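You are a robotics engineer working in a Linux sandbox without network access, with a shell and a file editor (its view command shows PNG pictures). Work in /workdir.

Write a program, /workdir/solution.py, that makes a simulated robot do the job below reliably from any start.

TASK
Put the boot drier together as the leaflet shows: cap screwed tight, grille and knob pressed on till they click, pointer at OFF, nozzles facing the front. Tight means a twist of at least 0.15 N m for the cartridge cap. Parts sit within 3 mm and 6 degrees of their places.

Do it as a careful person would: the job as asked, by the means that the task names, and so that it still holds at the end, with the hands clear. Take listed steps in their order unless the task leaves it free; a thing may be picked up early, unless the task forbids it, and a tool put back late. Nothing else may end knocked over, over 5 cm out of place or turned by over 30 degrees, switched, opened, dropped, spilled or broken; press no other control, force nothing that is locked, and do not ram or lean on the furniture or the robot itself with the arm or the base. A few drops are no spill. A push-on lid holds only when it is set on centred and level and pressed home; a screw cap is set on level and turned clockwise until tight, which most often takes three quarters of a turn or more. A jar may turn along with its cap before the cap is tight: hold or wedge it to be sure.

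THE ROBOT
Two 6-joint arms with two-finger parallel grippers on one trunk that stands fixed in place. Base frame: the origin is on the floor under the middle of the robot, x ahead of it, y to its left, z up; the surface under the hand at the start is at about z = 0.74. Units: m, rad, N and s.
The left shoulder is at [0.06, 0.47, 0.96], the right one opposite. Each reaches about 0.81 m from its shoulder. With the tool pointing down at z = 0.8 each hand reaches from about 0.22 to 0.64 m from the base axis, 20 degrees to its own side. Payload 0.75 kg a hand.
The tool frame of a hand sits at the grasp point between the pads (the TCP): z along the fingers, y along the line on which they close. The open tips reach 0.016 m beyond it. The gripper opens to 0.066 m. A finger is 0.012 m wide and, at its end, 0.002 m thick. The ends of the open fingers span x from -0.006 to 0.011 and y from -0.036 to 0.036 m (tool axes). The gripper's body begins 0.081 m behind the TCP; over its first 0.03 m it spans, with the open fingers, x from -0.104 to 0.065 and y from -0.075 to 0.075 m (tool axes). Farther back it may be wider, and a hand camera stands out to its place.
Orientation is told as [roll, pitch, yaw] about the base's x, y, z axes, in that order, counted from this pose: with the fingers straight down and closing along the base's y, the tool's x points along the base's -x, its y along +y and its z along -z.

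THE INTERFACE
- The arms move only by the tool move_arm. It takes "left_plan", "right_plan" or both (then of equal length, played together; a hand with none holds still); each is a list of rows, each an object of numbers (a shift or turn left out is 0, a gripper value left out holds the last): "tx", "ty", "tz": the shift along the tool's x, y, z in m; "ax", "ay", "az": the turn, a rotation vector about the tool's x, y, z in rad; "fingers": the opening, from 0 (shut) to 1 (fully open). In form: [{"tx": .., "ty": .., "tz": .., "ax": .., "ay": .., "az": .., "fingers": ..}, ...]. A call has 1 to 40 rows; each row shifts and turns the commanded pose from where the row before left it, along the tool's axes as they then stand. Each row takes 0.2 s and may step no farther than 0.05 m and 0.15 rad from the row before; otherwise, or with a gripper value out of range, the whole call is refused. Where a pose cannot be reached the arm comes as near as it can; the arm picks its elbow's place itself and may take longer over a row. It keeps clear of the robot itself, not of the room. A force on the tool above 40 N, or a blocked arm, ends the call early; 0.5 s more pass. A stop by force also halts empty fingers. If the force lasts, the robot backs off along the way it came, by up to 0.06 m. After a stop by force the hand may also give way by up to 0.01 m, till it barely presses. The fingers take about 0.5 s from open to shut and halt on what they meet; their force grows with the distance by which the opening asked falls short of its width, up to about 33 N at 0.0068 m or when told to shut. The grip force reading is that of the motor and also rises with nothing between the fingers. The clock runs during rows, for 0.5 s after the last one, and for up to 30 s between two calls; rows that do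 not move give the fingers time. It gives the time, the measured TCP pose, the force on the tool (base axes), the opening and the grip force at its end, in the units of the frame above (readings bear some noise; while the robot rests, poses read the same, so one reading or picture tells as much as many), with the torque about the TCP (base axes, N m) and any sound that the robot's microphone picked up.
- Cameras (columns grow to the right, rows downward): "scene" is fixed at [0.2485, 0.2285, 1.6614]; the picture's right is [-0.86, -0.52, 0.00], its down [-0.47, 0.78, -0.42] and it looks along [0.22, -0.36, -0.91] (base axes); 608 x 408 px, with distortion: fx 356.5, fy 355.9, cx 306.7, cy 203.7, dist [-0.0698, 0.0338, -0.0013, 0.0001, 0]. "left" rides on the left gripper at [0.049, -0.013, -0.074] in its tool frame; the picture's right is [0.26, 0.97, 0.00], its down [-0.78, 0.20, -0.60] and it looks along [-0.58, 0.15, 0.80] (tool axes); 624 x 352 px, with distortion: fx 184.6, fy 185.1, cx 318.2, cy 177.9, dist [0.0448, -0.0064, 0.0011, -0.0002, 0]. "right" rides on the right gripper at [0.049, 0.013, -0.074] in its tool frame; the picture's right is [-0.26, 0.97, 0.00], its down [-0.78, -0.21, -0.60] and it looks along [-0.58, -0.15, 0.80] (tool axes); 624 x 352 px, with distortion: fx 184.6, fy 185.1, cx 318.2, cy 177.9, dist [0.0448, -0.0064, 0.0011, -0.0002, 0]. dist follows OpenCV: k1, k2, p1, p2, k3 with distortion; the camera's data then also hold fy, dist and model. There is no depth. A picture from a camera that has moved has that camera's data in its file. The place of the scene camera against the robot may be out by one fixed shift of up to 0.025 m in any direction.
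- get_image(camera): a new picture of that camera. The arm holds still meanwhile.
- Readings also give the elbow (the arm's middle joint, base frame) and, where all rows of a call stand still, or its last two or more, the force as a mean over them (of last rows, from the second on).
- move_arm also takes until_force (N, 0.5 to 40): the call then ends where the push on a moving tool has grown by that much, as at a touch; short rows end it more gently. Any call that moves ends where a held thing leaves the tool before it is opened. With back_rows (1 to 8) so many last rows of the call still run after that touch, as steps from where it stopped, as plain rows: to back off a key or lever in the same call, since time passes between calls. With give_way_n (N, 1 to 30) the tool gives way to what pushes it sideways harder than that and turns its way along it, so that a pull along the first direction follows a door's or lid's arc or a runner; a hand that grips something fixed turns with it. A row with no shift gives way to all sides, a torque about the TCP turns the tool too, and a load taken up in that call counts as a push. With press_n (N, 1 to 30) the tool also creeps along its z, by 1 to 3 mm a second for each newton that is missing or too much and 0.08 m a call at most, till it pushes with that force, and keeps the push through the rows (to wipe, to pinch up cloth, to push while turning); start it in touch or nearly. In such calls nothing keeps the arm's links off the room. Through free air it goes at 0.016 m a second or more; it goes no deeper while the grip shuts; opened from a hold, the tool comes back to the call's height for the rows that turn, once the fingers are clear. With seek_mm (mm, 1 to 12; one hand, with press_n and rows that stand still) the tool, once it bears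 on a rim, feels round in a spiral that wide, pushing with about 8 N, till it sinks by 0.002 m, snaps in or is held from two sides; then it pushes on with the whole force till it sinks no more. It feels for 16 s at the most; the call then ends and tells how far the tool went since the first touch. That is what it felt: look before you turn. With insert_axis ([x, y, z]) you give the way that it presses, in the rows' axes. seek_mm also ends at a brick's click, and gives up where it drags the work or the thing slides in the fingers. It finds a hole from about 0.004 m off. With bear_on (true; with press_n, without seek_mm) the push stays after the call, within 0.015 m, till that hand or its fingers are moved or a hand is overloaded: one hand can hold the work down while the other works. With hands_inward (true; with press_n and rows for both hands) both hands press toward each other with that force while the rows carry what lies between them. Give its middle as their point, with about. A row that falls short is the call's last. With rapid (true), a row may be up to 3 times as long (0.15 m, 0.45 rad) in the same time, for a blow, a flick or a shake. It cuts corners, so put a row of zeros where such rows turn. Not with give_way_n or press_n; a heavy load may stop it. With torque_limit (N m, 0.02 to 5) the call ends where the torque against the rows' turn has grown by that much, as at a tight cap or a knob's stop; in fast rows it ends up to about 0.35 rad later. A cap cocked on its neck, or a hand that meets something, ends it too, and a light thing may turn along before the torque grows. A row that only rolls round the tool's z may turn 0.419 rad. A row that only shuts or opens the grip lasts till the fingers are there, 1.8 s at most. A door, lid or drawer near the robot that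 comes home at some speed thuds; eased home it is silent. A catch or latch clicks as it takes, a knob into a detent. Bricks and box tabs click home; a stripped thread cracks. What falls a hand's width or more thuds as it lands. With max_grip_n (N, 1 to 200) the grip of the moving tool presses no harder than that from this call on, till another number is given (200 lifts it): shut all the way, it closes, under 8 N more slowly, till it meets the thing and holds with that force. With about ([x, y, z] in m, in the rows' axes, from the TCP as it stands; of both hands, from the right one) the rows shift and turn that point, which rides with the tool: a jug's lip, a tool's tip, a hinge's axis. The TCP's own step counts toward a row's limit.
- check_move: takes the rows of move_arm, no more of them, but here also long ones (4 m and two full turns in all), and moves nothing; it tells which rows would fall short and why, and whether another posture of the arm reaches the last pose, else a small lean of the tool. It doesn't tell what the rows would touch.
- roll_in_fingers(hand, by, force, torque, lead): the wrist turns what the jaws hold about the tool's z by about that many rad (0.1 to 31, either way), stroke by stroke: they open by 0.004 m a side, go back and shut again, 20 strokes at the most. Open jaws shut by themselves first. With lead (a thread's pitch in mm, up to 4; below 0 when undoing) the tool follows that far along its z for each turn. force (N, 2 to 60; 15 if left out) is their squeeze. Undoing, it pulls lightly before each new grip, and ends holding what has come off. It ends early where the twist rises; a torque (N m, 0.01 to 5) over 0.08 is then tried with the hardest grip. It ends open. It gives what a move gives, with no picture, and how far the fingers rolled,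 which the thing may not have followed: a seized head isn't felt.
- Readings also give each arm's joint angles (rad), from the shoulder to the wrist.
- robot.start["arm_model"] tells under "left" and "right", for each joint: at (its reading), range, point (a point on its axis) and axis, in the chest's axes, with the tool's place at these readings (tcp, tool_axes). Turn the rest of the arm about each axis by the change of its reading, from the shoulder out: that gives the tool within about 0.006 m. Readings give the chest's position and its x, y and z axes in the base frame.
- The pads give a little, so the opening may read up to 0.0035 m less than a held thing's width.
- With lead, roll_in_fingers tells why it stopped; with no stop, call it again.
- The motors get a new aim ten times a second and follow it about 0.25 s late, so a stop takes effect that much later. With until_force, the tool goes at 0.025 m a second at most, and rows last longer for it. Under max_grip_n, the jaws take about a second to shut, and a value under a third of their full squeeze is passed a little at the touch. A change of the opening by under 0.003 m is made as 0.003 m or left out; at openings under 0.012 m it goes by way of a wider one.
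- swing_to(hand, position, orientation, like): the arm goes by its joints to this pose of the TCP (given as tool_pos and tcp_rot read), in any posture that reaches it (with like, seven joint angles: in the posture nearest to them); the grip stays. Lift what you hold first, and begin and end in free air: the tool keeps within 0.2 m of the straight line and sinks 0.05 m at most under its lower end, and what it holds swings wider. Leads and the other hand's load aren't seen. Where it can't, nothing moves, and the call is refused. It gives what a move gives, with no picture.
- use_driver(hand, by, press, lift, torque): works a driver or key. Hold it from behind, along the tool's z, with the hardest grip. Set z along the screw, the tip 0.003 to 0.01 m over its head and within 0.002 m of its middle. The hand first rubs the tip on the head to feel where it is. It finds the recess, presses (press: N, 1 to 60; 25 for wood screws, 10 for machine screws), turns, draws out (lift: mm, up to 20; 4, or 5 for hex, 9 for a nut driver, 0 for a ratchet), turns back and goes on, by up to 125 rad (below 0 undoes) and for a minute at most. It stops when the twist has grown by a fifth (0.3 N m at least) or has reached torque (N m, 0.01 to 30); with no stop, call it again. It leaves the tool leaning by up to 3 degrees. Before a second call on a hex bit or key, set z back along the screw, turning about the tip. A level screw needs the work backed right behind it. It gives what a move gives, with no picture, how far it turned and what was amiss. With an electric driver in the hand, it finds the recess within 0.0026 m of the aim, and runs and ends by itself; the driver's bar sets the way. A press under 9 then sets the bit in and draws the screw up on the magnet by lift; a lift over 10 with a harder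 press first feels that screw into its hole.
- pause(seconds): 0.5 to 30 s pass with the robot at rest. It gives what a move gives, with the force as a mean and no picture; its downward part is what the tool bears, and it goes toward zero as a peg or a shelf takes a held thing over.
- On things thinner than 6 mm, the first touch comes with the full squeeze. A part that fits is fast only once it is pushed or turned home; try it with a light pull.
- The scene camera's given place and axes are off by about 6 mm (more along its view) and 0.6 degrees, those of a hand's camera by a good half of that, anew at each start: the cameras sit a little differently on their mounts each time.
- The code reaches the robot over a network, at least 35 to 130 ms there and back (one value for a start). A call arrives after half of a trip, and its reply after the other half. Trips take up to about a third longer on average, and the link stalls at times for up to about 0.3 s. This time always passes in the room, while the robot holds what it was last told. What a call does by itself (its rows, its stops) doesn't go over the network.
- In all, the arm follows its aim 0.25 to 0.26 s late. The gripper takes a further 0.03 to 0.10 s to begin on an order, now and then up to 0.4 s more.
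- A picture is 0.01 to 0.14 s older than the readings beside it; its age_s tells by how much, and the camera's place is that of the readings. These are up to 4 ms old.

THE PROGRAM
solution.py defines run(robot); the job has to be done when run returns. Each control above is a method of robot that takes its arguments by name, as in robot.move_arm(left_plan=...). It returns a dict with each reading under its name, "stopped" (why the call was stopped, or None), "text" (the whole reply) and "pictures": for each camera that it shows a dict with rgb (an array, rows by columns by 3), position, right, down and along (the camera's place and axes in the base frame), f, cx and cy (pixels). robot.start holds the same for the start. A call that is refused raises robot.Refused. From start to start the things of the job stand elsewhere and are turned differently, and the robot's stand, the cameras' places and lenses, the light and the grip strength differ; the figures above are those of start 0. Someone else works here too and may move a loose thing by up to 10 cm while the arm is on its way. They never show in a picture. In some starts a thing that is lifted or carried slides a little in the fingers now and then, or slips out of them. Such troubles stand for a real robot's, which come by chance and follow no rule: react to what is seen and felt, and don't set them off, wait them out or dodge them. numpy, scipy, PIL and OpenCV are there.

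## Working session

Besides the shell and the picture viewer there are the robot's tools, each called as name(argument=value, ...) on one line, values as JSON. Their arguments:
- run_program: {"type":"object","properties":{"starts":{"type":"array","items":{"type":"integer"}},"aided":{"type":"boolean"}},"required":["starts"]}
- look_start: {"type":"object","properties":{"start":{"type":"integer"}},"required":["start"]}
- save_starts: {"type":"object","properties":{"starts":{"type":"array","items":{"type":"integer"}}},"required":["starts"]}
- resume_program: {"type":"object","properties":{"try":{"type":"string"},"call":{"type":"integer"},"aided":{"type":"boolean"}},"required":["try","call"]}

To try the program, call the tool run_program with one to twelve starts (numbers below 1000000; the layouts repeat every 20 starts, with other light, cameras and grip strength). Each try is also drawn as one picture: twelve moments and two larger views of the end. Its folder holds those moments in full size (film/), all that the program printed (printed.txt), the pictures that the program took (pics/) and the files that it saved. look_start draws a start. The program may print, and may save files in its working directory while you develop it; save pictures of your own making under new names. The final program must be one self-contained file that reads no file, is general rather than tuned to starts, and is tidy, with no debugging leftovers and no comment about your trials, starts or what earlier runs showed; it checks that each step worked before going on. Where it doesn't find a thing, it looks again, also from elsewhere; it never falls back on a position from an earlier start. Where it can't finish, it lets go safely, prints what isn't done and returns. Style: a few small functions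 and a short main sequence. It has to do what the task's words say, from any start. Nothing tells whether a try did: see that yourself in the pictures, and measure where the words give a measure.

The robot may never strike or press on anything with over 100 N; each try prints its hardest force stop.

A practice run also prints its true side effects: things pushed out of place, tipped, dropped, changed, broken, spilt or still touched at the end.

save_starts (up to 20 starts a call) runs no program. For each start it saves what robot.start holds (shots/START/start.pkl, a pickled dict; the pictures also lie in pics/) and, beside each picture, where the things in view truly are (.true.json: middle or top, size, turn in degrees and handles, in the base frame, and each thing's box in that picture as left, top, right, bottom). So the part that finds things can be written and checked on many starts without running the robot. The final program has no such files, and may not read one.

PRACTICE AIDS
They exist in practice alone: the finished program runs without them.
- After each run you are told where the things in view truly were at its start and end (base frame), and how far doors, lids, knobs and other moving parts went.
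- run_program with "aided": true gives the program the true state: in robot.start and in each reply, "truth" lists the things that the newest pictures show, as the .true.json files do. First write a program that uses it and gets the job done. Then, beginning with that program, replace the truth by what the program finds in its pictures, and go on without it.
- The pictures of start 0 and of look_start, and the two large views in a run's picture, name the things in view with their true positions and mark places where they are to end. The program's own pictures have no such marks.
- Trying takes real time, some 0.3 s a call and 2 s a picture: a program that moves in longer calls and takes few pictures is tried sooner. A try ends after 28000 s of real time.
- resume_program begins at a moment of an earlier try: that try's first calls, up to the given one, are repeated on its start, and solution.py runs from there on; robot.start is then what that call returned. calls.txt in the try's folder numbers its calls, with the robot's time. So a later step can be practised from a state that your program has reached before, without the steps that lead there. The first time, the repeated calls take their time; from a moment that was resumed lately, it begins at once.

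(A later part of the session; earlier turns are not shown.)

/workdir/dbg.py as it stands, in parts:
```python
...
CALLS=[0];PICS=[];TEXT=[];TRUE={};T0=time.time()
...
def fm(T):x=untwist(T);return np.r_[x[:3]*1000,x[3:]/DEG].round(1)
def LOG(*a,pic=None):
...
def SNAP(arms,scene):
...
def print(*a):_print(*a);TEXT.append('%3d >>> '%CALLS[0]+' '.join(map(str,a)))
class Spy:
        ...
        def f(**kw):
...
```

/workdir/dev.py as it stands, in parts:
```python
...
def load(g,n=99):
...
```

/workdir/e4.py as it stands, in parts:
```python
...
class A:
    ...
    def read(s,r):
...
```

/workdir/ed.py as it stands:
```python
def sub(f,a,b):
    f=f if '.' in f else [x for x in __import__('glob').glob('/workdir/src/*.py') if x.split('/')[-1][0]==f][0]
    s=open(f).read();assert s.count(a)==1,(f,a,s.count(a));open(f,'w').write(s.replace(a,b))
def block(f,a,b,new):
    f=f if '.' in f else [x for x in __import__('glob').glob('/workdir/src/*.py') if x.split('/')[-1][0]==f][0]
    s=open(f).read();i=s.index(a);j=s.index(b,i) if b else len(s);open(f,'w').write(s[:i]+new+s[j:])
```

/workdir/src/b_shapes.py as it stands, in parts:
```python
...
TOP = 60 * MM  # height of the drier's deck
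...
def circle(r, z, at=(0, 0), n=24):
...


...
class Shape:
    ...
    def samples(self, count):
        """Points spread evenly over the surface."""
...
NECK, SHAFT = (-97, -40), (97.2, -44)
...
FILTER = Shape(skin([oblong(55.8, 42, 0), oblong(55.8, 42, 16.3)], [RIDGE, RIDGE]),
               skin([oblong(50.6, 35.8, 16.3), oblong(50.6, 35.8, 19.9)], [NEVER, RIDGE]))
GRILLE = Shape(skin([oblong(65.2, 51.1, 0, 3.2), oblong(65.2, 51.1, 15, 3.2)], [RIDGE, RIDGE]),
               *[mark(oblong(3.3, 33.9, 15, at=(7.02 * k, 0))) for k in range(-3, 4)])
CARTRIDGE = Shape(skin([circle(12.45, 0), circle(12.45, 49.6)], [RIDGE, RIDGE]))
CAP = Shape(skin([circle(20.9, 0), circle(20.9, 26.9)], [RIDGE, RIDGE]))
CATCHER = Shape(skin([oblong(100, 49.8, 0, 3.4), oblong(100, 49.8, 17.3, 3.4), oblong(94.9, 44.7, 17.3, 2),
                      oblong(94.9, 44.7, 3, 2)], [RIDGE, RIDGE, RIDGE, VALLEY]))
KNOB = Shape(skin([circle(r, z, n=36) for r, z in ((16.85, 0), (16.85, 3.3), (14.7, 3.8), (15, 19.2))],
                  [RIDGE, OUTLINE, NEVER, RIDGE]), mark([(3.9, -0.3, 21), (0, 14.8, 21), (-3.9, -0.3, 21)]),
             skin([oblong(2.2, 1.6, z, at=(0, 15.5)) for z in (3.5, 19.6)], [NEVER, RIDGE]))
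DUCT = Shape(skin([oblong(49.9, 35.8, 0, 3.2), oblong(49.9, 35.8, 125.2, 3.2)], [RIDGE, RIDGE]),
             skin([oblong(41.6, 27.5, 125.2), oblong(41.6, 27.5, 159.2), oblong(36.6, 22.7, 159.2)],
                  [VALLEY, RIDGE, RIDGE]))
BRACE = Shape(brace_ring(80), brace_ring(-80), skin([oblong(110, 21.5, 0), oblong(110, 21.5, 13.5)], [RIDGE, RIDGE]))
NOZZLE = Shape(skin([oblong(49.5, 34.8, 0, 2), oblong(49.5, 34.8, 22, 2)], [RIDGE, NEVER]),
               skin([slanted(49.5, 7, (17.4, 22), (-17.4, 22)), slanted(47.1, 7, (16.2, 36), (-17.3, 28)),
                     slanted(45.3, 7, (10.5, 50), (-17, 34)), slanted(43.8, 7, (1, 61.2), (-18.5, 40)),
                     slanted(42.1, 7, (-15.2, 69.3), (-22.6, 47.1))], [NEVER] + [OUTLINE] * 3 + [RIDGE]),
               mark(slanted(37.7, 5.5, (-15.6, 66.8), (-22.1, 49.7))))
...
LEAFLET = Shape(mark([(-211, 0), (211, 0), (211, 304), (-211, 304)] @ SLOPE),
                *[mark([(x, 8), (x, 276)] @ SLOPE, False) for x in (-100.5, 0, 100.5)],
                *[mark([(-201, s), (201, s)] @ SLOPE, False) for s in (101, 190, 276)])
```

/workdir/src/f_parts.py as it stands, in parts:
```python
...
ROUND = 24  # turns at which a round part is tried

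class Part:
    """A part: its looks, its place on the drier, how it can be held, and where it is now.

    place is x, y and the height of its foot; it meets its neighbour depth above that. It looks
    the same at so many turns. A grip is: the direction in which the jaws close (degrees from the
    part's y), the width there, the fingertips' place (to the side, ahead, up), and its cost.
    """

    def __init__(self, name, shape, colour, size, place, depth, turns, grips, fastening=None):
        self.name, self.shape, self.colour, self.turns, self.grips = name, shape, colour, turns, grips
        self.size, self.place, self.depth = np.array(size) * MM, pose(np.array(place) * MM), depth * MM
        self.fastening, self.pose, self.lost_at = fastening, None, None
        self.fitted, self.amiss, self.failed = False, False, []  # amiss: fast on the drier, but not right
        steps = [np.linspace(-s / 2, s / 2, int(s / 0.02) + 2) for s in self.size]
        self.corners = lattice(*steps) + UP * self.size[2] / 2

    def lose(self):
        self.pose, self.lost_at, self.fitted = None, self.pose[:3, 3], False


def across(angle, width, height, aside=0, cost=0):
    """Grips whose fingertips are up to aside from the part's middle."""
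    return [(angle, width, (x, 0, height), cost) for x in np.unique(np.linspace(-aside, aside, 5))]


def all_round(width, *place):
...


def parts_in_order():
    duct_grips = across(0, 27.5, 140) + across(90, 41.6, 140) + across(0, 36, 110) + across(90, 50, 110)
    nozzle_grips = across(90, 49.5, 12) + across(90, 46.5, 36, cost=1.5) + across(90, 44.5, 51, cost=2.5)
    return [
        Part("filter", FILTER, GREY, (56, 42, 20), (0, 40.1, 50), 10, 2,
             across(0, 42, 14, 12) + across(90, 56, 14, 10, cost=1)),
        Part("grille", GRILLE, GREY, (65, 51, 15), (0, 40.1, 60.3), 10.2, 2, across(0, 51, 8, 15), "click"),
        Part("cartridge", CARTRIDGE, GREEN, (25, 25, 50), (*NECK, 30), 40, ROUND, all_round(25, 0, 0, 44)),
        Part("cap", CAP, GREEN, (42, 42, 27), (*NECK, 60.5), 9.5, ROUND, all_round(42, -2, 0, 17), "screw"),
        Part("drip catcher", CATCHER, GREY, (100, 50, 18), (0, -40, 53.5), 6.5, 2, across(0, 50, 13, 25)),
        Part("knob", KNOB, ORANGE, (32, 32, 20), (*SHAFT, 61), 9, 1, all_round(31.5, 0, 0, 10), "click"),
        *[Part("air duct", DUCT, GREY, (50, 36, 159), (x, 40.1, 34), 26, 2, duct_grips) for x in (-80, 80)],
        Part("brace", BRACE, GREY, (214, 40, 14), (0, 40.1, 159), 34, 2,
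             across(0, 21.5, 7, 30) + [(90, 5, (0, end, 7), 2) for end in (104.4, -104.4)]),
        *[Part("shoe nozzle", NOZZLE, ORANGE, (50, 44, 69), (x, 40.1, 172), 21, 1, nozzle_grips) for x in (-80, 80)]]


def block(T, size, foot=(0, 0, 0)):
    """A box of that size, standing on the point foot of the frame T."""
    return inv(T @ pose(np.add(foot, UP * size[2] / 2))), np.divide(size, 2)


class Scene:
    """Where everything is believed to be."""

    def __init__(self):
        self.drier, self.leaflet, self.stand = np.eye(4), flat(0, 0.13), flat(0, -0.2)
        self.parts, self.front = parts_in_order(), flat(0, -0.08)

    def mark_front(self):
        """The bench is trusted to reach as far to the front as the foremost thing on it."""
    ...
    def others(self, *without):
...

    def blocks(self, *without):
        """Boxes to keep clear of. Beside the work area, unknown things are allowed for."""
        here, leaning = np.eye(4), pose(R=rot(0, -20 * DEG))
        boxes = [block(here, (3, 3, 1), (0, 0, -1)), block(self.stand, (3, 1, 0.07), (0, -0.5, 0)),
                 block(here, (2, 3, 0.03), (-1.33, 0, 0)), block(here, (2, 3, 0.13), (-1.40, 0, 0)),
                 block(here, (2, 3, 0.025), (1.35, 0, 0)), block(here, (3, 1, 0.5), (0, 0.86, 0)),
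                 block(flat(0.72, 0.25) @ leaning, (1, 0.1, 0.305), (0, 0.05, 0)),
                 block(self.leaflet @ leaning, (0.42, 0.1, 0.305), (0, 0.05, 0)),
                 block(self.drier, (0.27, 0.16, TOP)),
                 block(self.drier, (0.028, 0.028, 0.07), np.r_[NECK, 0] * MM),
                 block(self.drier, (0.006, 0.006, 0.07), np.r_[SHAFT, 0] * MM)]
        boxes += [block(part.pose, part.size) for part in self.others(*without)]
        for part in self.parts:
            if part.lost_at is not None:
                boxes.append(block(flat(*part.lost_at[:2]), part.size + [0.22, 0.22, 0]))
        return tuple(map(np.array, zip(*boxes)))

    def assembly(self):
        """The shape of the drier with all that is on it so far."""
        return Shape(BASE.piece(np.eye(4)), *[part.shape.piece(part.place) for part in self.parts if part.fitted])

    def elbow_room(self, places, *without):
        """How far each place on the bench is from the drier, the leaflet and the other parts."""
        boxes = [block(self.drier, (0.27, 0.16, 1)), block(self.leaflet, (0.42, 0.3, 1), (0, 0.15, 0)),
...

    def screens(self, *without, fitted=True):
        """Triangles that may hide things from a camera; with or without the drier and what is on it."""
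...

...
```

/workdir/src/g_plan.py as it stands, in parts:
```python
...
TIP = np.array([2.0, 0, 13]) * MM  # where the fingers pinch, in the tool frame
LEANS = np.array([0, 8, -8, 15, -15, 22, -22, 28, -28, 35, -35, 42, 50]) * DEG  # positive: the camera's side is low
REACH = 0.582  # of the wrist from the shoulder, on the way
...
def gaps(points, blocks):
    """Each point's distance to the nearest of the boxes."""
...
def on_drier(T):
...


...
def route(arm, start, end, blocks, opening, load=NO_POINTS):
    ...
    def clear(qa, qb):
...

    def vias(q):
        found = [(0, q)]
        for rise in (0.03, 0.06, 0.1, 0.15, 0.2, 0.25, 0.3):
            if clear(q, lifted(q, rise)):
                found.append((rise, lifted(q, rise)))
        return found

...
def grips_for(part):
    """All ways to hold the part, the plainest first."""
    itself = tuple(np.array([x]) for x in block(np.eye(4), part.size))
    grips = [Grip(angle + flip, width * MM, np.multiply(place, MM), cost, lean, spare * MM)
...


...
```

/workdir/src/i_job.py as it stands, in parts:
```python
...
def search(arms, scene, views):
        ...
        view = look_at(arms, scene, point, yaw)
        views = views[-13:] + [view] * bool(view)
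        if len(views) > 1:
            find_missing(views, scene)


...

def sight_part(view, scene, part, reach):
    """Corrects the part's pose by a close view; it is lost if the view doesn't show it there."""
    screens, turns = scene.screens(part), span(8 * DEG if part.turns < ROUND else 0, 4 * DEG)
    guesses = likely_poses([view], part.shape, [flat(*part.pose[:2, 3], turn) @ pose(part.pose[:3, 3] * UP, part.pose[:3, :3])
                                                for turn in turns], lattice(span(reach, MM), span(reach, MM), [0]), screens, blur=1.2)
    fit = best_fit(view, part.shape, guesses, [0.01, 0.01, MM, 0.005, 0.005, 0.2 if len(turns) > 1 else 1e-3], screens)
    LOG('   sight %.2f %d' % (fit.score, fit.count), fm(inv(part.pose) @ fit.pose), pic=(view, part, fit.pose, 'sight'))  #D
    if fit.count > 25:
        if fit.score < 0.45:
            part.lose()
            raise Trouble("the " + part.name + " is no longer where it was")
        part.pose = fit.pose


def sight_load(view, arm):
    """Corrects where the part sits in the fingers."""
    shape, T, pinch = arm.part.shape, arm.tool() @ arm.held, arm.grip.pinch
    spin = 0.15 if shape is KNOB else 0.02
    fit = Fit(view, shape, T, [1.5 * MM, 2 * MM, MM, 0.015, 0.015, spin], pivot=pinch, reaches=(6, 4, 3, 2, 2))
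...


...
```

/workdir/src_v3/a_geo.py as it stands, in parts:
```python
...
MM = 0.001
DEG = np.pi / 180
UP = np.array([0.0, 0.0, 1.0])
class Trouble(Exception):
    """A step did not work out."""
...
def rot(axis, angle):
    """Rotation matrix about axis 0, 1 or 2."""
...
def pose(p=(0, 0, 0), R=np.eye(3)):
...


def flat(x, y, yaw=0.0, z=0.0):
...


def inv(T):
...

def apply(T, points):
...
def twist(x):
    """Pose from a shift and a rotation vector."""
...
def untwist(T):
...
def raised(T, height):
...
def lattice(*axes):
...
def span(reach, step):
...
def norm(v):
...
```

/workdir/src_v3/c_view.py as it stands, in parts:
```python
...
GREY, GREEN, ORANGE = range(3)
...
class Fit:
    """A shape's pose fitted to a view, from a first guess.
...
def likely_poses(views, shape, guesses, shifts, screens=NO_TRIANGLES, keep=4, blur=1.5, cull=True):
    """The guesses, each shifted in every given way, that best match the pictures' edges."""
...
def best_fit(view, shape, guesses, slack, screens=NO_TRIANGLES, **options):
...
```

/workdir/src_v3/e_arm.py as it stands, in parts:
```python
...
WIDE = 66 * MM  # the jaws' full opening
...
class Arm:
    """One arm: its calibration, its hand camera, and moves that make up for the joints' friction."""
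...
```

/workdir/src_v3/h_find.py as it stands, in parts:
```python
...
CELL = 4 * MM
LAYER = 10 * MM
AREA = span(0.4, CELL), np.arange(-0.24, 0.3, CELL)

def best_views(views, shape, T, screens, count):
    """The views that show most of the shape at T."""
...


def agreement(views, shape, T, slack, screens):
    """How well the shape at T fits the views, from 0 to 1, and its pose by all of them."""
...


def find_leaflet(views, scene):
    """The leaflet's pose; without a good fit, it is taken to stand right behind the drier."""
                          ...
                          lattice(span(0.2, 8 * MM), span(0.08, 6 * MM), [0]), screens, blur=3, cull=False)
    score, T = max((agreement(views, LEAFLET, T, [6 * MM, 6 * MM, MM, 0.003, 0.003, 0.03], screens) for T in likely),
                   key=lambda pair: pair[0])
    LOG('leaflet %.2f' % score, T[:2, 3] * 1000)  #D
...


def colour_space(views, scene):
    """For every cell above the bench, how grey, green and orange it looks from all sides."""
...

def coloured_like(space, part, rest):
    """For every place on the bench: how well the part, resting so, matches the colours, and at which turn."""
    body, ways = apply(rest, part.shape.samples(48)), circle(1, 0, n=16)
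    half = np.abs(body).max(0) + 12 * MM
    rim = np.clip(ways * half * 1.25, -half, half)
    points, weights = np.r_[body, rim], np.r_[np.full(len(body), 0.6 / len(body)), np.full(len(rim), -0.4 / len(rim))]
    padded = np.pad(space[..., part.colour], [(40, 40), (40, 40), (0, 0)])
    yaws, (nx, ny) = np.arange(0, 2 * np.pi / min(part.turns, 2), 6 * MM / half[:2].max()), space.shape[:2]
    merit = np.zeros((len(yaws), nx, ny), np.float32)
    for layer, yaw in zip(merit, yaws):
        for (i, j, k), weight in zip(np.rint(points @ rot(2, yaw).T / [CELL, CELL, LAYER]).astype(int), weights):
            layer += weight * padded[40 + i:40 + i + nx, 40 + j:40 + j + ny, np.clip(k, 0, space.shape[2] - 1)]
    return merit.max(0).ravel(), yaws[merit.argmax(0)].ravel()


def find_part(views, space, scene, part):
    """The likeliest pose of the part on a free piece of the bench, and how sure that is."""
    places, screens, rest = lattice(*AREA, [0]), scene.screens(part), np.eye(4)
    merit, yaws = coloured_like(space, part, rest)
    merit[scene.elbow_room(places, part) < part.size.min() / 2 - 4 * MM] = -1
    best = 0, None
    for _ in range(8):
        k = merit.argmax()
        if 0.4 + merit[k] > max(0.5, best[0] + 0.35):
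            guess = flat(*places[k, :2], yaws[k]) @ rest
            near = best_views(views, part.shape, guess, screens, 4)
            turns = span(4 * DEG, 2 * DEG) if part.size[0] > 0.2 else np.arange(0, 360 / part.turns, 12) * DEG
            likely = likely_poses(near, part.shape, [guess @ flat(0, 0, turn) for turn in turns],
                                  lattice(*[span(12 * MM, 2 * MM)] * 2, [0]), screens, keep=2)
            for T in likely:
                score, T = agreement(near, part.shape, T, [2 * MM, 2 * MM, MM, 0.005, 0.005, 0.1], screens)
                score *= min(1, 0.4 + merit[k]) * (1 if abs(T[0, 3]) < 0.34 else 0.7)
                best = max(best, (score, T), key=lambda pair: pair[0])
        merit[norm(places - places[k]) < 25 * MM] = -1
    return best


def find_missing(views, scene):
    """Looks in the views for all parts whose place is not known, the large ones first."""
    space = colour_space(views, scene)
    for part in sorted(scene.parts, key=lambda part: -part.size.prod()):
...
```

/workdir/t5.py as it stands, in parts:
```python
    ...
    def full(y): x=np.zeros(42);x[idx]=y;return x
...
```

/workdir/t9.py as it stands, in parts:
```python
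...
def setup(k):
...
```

```bash
cd /workdir && cat > e17.py <<'EOF'
from ed import *
block('f','class Part:','def across(','''def lying(shape, axis, angle):
    """The pose of a shape that has tipped over by so many degrees, with its middle over the origin."""
    R = rot(axis, angle * DEG)
    points = shape.triangles.reshape(-1, 3) @ R.T
    return pose(-np.r_[(points.min(0) + points.max(0))[:2] / 2, points[:, 2].min()], R)


def upright(T):
    return T[2, 2] > 0.9


class Part:
    """A part: its looks, its place on the drier, how it can be held, and where it is now.

    place is x, y and the height of its foot; it meets its neighbour depth above that. It looks
    the same at so many turns. A grip is: the direction in which the jaws close (degrees from the
    part's y), the width there, the fingertips' place (to the side, ahead, up), and its cost.
    falls are the ways it can tip over: about which axis, and by how many degrees.
    """

    def __init__(self, name, shape, colour, size, place, depth, turns, grips, fastening=None, falls=()):
        self.name, self.shape, self.colour, self.turns, self.grips = name, shape, colour, turns, grips
        self.size, self.place, self.depth = np.array(size) * MM, pose(np.array(place) * MM), depth * MM
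        self.rests = [np.eye(4)] + [lying(shape, *fall) for fall in falls]
        self.fastening, self.pose, self.lost_at = fastening, None, None
        self.fitted, self.amiss, self.failed = False, False, []  # amiss: fast on the drier, but not right
        steps = [np.linspace(-s / 2, s / 2, int(s / 0.02) + 2) for s in self.size]
        self.corners = lattice(*steps) + UP * self.size[2] / 2

    def yaws(self, rest):
        """The turns, some 6 mm apart at its ends, at which the part looks different when it rests so."""
        reach = max(np.abs(apply(rest, self.corners)[:, :2]).max(), 28 * MM)
        return np.arange(0, 2 * np.pi / (self.turns if upright(rest) else 1), 6 * MM / reach)

    def lose(self):
        self.pose, self.lost_at, self.fitted = None, self.pose[:3, 3], False


''')
block('f','def parts_in_order():','def block(','''def parts_in_order():
    duct_grips = across(0, 27.5, 140) + across(90, 41.6, 140) + across(0, 36, 110) + across(90, 50, 110)
    nozzle_grips = (across(90, 49.5, 12) + across(90, 46.5, 36, cost=1.5) + across(90, 44.5, 51, cost=2.5)
                    + across(0, 35, 12, cost=3))
    return [
        Part("filter", FILTER, GREY, (56, 42, 20), (0, 40.1, 50), 10, 2,
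             across(0, 42, 14, 12) + across(90, 56, 14, 10, cost=1)),
        Part("grille", GRILLE, GREY, (65, 51, 15), (0, 40.1, 60.3), 10.2, 2, across(0, 51, 8, 15), "click"),
        Part("cartridge", CARTRIDGE, GREEN, (25, 25, 50), (*NECK, 30), 40, ROUND, all_round(25, 0, 0, 44),
             falls=[(0, 90)]),
        Part("cap", CAP, GREEN, (42, 42, 27), (*NECK, 60.5), 9.5, ROUND, all_round(42, -2, 0, 17), "screw"),
        Part("drip catcher", CATCHER, GREY, (100, 50, 18), (0, -40, 53.5), 6.5, 2, across(0, 50, 13, 25)),
        Part("knob", KNOB, ORANGE, (32, 32, 20), (*SHAFT, 61), 9, 1, all_round(31.5, 0, 0, 10), "click"),
        *[Part("air duct", DUCT, GREY, (50, 36, 159), (x, 40.1, 34), 26, 2, duct_grips, falls=[(0, 90), (1, 90)])
          for x in (-80, 80)],
        Part("brace", BRACE, GREY, (214, 40, 14), (0, 40.1, 159), 34, 2,
             across(0, 21.5, 7, 30) + [(90, 5, (0, end, 7), 2) for end in (104.4, -104.4)]),
        *[Part("shoe nozzle", NOZZLE, ORANGE, (50, 44, 69), (x, 40.1, 172), 21, 1, nozzle_grips,
               falls=[(0, 84), (0, -95), (1, 95), (1, -95)]) for x in (-80, 80)]]


''')
sub('f','part.size + [0.22, 0.22, 0]))','part.size + [0.22, 0.22, min(part.lost_at[2], TOP)]))')
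sub('g','35, -35, 42, 50])','35, -35, 42, 50, 58])')
block('h','def agreement(','def find_leaflet','''def agreement(views, shape, T, slack, screens, pivot=np.eye(4), reaches=(3, 2, 2)):
    """How well the shape at T fits the views, from 0 to 1, and its pose by all of them."""
    fits = [Fit(view, shape, T, slack, screens, reaches, pivot) for view in views]
    worth = np.array([fit.score * fit.count for fit in fits])
    step = worth @ [untwist(inv(T) @ fit.pose) for fit in fits] / (worth.sum() + 1e-9) if fits else np.zeros(6)
    return worth.sum() / (sum(fit.count for fit in fits) + 8), T @ twist(step)


''')
block('h','def coloured_like(',None,'''def coloured_like(space, part, rest):
    """For every place on the bench: how well the part, resting so, matches the colours, and at which turn."""
    body, ways = apply(rest, part.shape.samples(48)), circle(1, 0, n=16)
    half = np.abs(body).max(0) + 12 * MM
    rim = np.clip(ways * half * 1.25, -half, half)
    points, weights = np.r_[body, rim], np.r_[np.full(len(body), 0.6 / len(body)), np.full(len(rim), -0.4 / len(rim))]
    padded = np.pad(space[..., part.colour], [(40, 40), (40, 40), (0, 0)])
    yaws, (nx, ny) = part.yaws(rest), space.shape[:2]
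    merit = np.zeros((len(yaws), nx, ny), np.float32)
    for layer, yaw in zip(merit, yaws):
        for (i, j, k), weight in zip(np.rint(points @ rot(2, yaw).T / [CELL, CELL, LAYER]).astype(int), weights):
            layer += weight * padded[40 + i:40 + i + nx, 40 + j:40 + j + ny, np.clip(k, 0, space.shape[2] - 1)]
    return merit.max(0).ravel(), yaws[merit.argmax(0)].ravel()


def match(views, part, T, rest, screens):
    """How well the part, resting so near T, fits the views, and its pose; one that was lost may be aslant."""
    for _ in range(2 * (part.lost_at is not None and not (upright(T) and T[2, 3] < TOP / 2))):
        _, T = agreement(views, part.shape, T, [4 * MM] * 3 + [0.1] * 3, screens, inv(rest), (6, 4, 3, 2))
    return agreement(views, part.shape, T, [2 * MM, 2 * MM, MM, 0.005, 0.005, 0.1], screens, inv(rest))


def find_on_bench(views, space, scene, part, rest):
    """How sure it is that the part rests so on a free piece of the bench, and its likeliest pose there."""
    places, screens = lattice(*AREA, [0]), scene.screens(part)
    merit, yaws = coloured_like(space, part, rest)
    merit[scene.elbow_room(places, part) < part.size.min() / 2 - 4 * MM] = -1
    long = np.abs(apply(rest, part.corners)[:, :2]).max() > 0.07
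    turns = lattice(span(6 * DEG, 2 * DEG), [0, np.pi]).sum(1) if long else part.yaws(rest)
    best = 0, None
    for _ in range(8):
        k = merit.argmax()
        if 0.4 + merit[k] > max(0.5, best[0] + 0.35):
            guesses = [flat(*places[k, :2], yaws[k] + turn) @ rest for turn in turns]
            near = best_views(views, part.shape, guesses[0], screens, 4)
            for T in likely_poses(near, part.shape, guesses, lattice(*[span(12 * MM, 2 * MM)] * 2, [0]), screens, keep=2):
                score, T = match(near, part, T, rest, screens)
                best = surest([best, (score * min(1, 0.4 + merit[k]) * (1 if abs(T[0, 3]) < 0.34 else 0.7), T)])
        merit[norm(places - places[k]) < 25 * MM] = -1
    return best


def find_on_deck(views, scene, part, rest):
    """How sure it is that the lost part has come to rest so on the drier's deck, and its likeliest pose there."""
    deck, screens = raised(scene.drier, TOP), scene.screens(part)
    shifts = lattice(span(0.132, CELL), span(0.076, CELL), [0]) @ deck[:3, :3].T
    shifts = shifts[norm((deck[:3, 3] + shifts - part.lost_at)[:, :2]) < 0.11]
    for other in scene.others(part):
        shifts = shifts[gaps(deck[:3, 3] + shifts + UP * 10 * MM, boxes(block(other.pose, other.size))) > 0] if len(shifts) else shifts
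    if not len(shifts):
        return 0, None
    near = best_views(views, part.shape, pose(shifts.mean(0)) @ deck, screens, 4)
    guesses = [deck @ flat(0, 0, yaw) @ rest for yaw in part.yaws(rest)]
    return surest(match(near, part, T, rest, screens)
                  for T in likely_poses(near, part.shape, guesses, shifts, keep=5, blur=2, cull=False))


def find_missing(views, scene):
    """Looks in the views for all parts whose place is not known, the large ones first."""
    space = colour_space(views, scene)
    for part in sorted(scene.parts, key=lambda part: -part.size.prod()):
        if part.pose is None:
            finds = [find_on_bench(views, space, scene, part, np.eye(4))]
            if part.lost_at is not None and finds[0][0] < 0.7:
                finds += [find_on_bench(views, space, scene, part, rest) for rest in part.rests[1:]]
                finds += [find_on_deck(views, scene, part, rest) for rest in part.rests]
            score, T = surest(finds)
            LOG('  find', part.name, '%.2f' % score, T is not None and np.r_[fm(T), T[2, 2]], (np.array([f[0] for f in finds]) * 100).astype(int), pic=T is not None and part.lost_at is not None and (views[-1], part, T, 'find'))  #D
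            if score > 0.47:
                part.pose, part.lost_at = T, None
''')
sub('h','''def best_views(''','''def surest(finds):
    return max(finds, key=lambda find: find[0])


def best_views(''')
sub('h','''    score, T = max((agreement(views, LEAFLET, T, [6 * MM, 6 * MM, MM, 0.003, 0.003, 0.03], screens) for T in likely),
                   key=lambda pair: pair[0])''','''    score, T = surest(agreement(views, LEAFLET, T, [6 * MM, 6 * MM, MM, 0.003, 0.003, 0.03], screens) for T in likely)''')
sub('f','''class Scene:''','''def boxes(*blocks):
    return tuple(map(np.array, zip(*blocks)))


class Scene:''')
s=open('src/f_parts.py').read()
a=s.index('    def blocks(');b=s.index('    def assembly(')
s=s[:a]+s[a:b].replace('boxes = [','found = [').replace('                 block(','                 block(').replace('boxes +=','found +=').replace('boxes.append','found.append').replace('return tuple(map(np.array, zip(*boxes)))','return boxes(*found)')+s[b:]
a=s.index('    def elbow_room(');b=s.index('    def screens(')
s=s[:a]+s[a:b].replace('boxes','found')+s[b:]
open('src/f_parts.py','w').write(s)
sub('g','itself = tuple(np.array([x]) for x in block(np.eye(4), part.size))','itself = boxes(block(np.eye(4), part.size))')
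block('i','def sight_part(','def sight_load(','''def sight_part(view, scene, part, reach):
    """Corrects the part's pose by a close view; it is lost if the view doesn't show it there."""
    screens, middle = scene.screens(part), pose(apply(part.pose, UP * part.size[2] / 2) * [1, 1, 0] + UP * part.pose[2, 3])
    turns = span(0 if part.turns == ROUND and upright(part.pose) else 8 * DEG, 4 * DEG)
    guesses = likely_poses([view], part.shape, [middle @ flat(0, 0, turn) @ inv(middle) @ part.pose for turn in turns],
                           lattice(span(reach, MM), span(reach, MM), [0]), screens, blur=1.2)
    tilt = 0.005 if upright(part.pose) and not on_drier(part.pose) else 0.03
    fit = best_fit(view, part.shape, guesses, [0.01, 0.01, MM, tilt, tilt, 0.2 if len(turns) > 1 else 1e-3], screens,
                   pivot=inv(part.pose) @ middle)
    LOG('   sight %.2f %d' % (fit.score, fit.count), fm(inv(part.pose) @ fit.pose), pic=(view, part, fit.pose, 'sight'))  #D
    if fit.count > 25:
        if fit.score < 0.45:
            part.lose()
            raise Trouble("the " + part.name + " is no longer where it was")
        part.pose = fit.pose


''')
sub('i','''        views = views[-13:] + [view] * bool(view)
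''','''        views = views[-13:] + [view] * bool(view)
        view and SEARCH(view, arms, scene)  #D
''')
EOF
python3 e17.py && cat >> dbg.py <<'EOF'
VIEWS=[]
def SEARCH(v,arms,scene):
    SNAP(arms,scene);VIEWS.append(dict(call=CALLS[0],pic=v.picture,cam=v.camera,fingers=v.fingers,wood=v.wood));pickle.dump(VIEWS,open('views.pkl','wb'))
EOF
cat > sab.py <<'EOF'
_take=take;ARMED=[];DONE=set();RNG=[]
def take(arm,scene,part,grip):
    _take(arm,scene,part,grip)
    if not RNG:RNG.append(np.random.default_rng(int(abs(arm.q.sum())*1e6)))
    if id(part) not in DONE:
        DONE.add(id(part))
        if RNG[0].random()<DROP.get(part.name,DROP['']):ARMED.append(1)
_send=Arm.send
def send(self,rows,**o):
    if ARMED and self.part:
        ARMED.clear();k=min(int(RNG[0].integers(4,11)),len(rows)-1);rows=[dict(r) for r in rows[:k+3]]
        rows[k]['fingers']=min(1,(self.opening+0.012)/WIDE);print('SABOTAGE',self.part.name,'row',k)
        _send(self,rows);_send(self,[{'fingers':0.},{'tz':0.}])
        return 'sabotage'
    return _send(self,rows,**o)
Arm.send=send
DROP={'':0.5}
EOF
python3 - <<'EOF'
from dev import *
load(globals(),9)
import t9
arms,scene=t9.setup(3)
print([len(p.yaws(r)) for p in scene.parts for r in p.rests])
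EOF
cat t25.py | head -30; ls runs/025_start120
```

```text
[15, 18, 2, 30, 2, 27, 30, 15, 84, 84, 15, 84, 84, 57, 30, 39, 39, 39, 39, 30, 39, 39, 39, 39]
from t9 import *
np.set_printoptions(precision=2)
def diag(k,name,idx=0,extra=()):
    arms,sc=setup(k)
    for p in sc.parts:
        if p.name==name:break
        p.pose=p.place;p.fitted=True
    part=[p for p in sc.parts if p.name==name][idx];pl=Planner(arms,sc,part)
    print('==',k,name)
    for lab,f in (('take',lambda a,g:pl.taking(a,g,part.pose)),('leave',lambda a,g:pl.leaving(a,g,part.place)[0])):
        r=sorted([(g.cost+f(a,g),a.hand,g.desc) for g in pl.grips for a in arms])
        print(' ',lab,sum(x[0]<np.inf for x in r),['%.1f %s %s'%x for x in r[:4] if x[0]<np.inf])
    print('  free',len(list(pl.free_poses())))
    return arms,sc,part,pl
if __name__=='__main__':
    for a in ((3,'grille'),(13,'filter'),(14,'filter'),(19,'filter'),(18,'shoe nozzle',1)):diag(*a)
calls.txt
film
film.png
log.pkl
log.txt
pics
printed.txt
snap.pkl
solution.py
state.pkl
```

```bash
cd /workdir; ls; wc -l src/*; cat dev.py; cat dbg.py; cat sab.py
```

```text
b1.py
b2.py
b3.py
cal0.py
cal1.pkl
dbg.py
dev.py
e1.py
e10.py
e11.py
e12.py
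e13.py
e14.py
e15.py
e16.py
e17.py
e2.py
e3.py
e4.py
e5.py
e6.py
e7.py
e8.py
e9.py
ed.py
f1.py
f2.py
f3.py
fit.py
geo.py
k1.py
k2.py
k3.py
k4.py
kin.py
lg.py
lib0.py
masks0.pkl
mount.pkl
moves0.pkl
moves1.pkl
o1.txt
o2.txt
p1.py
p2.py
pics
plot.py
pm.py
res.py
res0.pkl
res1.pkl
res2.pkl
runs
sab.py
sheet.py
shots
solution.py
src
src_v1
src_v2
src_v3
start0
sv.py
t1.py
t10.py
t11.py
t12.py
t13.py
t14.py
t15.py
t16.py
t17.py
t18.py
t19.py
t2.py
t20.py
t21.py
t22.py
t23.py
t24.py
t25.py
t26.py
t27.py
t28.py
t29.py
t3.py
t30.py
t31.py
t32.py
t33.py
t34.py
t35.py
t36.py
t37.py
t38.py
t39.py
t4.py
t40.py
t5.py
t6.py
t7.py
t8.py
t9.py
truth.py
v
views0.pkl
x0.py
x1.py
x2.py
x3.py
   82 src/a_geo.py
  134 src/b_shapes.py
  189 src/c_view.py
   42 src/d_kin.py
  153 src/e_arm.py
  138 src/f_parts.py
  280 src/g_plan.py
  188 src/h_find.py
  443 src/i_job.py
 1649 total
import pickle,time,sys,glob,json,os,re
MODS=['a_geo','b_shapes','c_view','d_kin','e_arm','f_parts','g_plan','h_find','i_job']
def load(g,n=99):
    g['LOG']=lambda *a,**k:None
    for m in MODS[:n]:
        if os.path.exists(f'/workdir/src/{m}.py'): exec(compile(open(f'/workdir/src/{m}.py').read(),f'/workdir/src/{m}.py','exec'),g)
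    g['np'].set_printoptions(precision=4,suppress=True,linewidth=170)
def build(n,extra):
    s=''.join(open(f'/workdir/src/{m}.py').read().rstrip('\n')+'\n\n' for m in MODS[:n])
    if not extra:s=''.join(l for l in s.splitlines(True) if not l.rstrip().endswith('#D')).rstrip('\n')+'\n'
    for e in extra: s+='\n'+open('/workdir/'+e).read()
    open('/workdir/solution.py','w').write(s)
if __name__=='__main__': build(int(sys.argv[1]),sys.argv[2:])
import pickle,time
CALLS=[0];PICS=[];TEXT=[];TRUE={};T0=time.time()
np.set_printoptions(precision=1,suppress=True,linewidth=170)
def fm(T):x=untwist(T);return np.r_[x[:3]*1000,x[3:]/DEG].round(1)
def LOG(*a,pic=None):
    if pic:
        v,p,T,tag=pic;PICS.append(dict(tag=tag,name=p.name,pic=v.picture,cam=v.camera,fingers=v.fingers,T=T,call=CALLS[0]));a+=('#%d'%(len(PICS)-1),)
    TEXT.append('%3d '%CALLS[0]+' '.join(map(str,a)))
def DUMP(arms,scene):
    open('log.txt','w').write('\n'.join(TEXT)+'\n')
    st=[{k:v for k,v in a.__dict__.items() if k in('mount','offsets','tweak','eye','wood','hand','shoulder')} for a in arms]
    pickle.dump(PICS,open('log.pkl','wb'));pickle.dump((st,scene.drier,scene.leaflet,scene.stand,START),open('state.pkl','wb'))
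    pickle.dump(SNAPS,open('snap.pkl','wb'))
    print('calls',CALLS[0],'real %.0f s'%(time.time()-T0),'cpu %.0f'%time.process_time(),'MB',__import__('resource').getrusage(0).ru_maxrss//1024)
START=[];SNAPS={}
def SNAP(arms,scene):
    A=[{k:v for k,v in a.__dict__.items() if k not in('robot','reply','part','grip')} for a in arms]
    for a,d in zip(arms,A):d['part']=a.part and scene.parts.index(a.part);d['gripd']=a.grip and dict(a.grip.__dict__)
    SNAPS[CALLS[0]]=pickle.loads(pickle.dumps(dict(arms=A,scene={k:v for k,v in scene.__dict__.items() if k!='parts'},parts=[{k:getattr(p,k) for k in('pose','place','fitted','lost_at','failed')} for p in scene.parts])))
_print=print
def print(*a):_print(*a);TEXT.append('%3d >>> '%CALLS[0]+' '.join(map(str,a)))
class Spy:
    def __init__(s,r):s.r=r;s.start=r.start;s.Refused=r.Refused
    def __getattr__(s,n):
        def f(**kw):
            r=getattr(s.r,n)(**kw);CALLS[0]+=1
            if n!='get_image':
                x=[l for l in r['text'].split('\n') if 'out of reach' in l or not l.startswith(('t:','left','right','chest','stops so far'))]
                if x:LOG('      [%s]'%n,' / '.join(x)[:300])
            return r
        return f
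VIEWS=[]
def SEARCH(v,arms,scene):
    SNAP(arms,scene);VIEWS.append(dict(call=CALLS[0],pic=v.picture,cam=v.camera,fingers=v.fingers,wood=v.wood));pickle.dump(VIEWS,open('views.pkl','wb'))
_take=take;ARMED=[];DONE=set();RNG=[]
def take(arm,scene,part,grip):
    _take(arm,scene,part,grip)
    if not RNG:RNG.append(np.random.default_rng(int(abs(arm.q.sum())*1e6)))
    if id(part) not in DONE:
        DONE.add(id(part))
        if RNG[0].random()<DROP.get(part.name,DROP['']):ARMED.append(1)
_send=Arm.send
def send(self,rows,**o):
    if ARMED and self.part:
        ARMED.clear();k=min(int(RNG[0].integers(4,11)),len(rows)-1);rows=[dict(r) for r in rows[:k+3]]
        rows[k]['fingers']=min(1,(self.opening+0.012)/WIDE);print('SABOTAGE',self.part.name,'row',k)
        _send(self,rows);_send(self,[{'fingers':0.},{'tz':0.}])
        return 'sabotage'
    return _send(self,rows,**o)
Arm.send=send
DROP={'':0.5}
```

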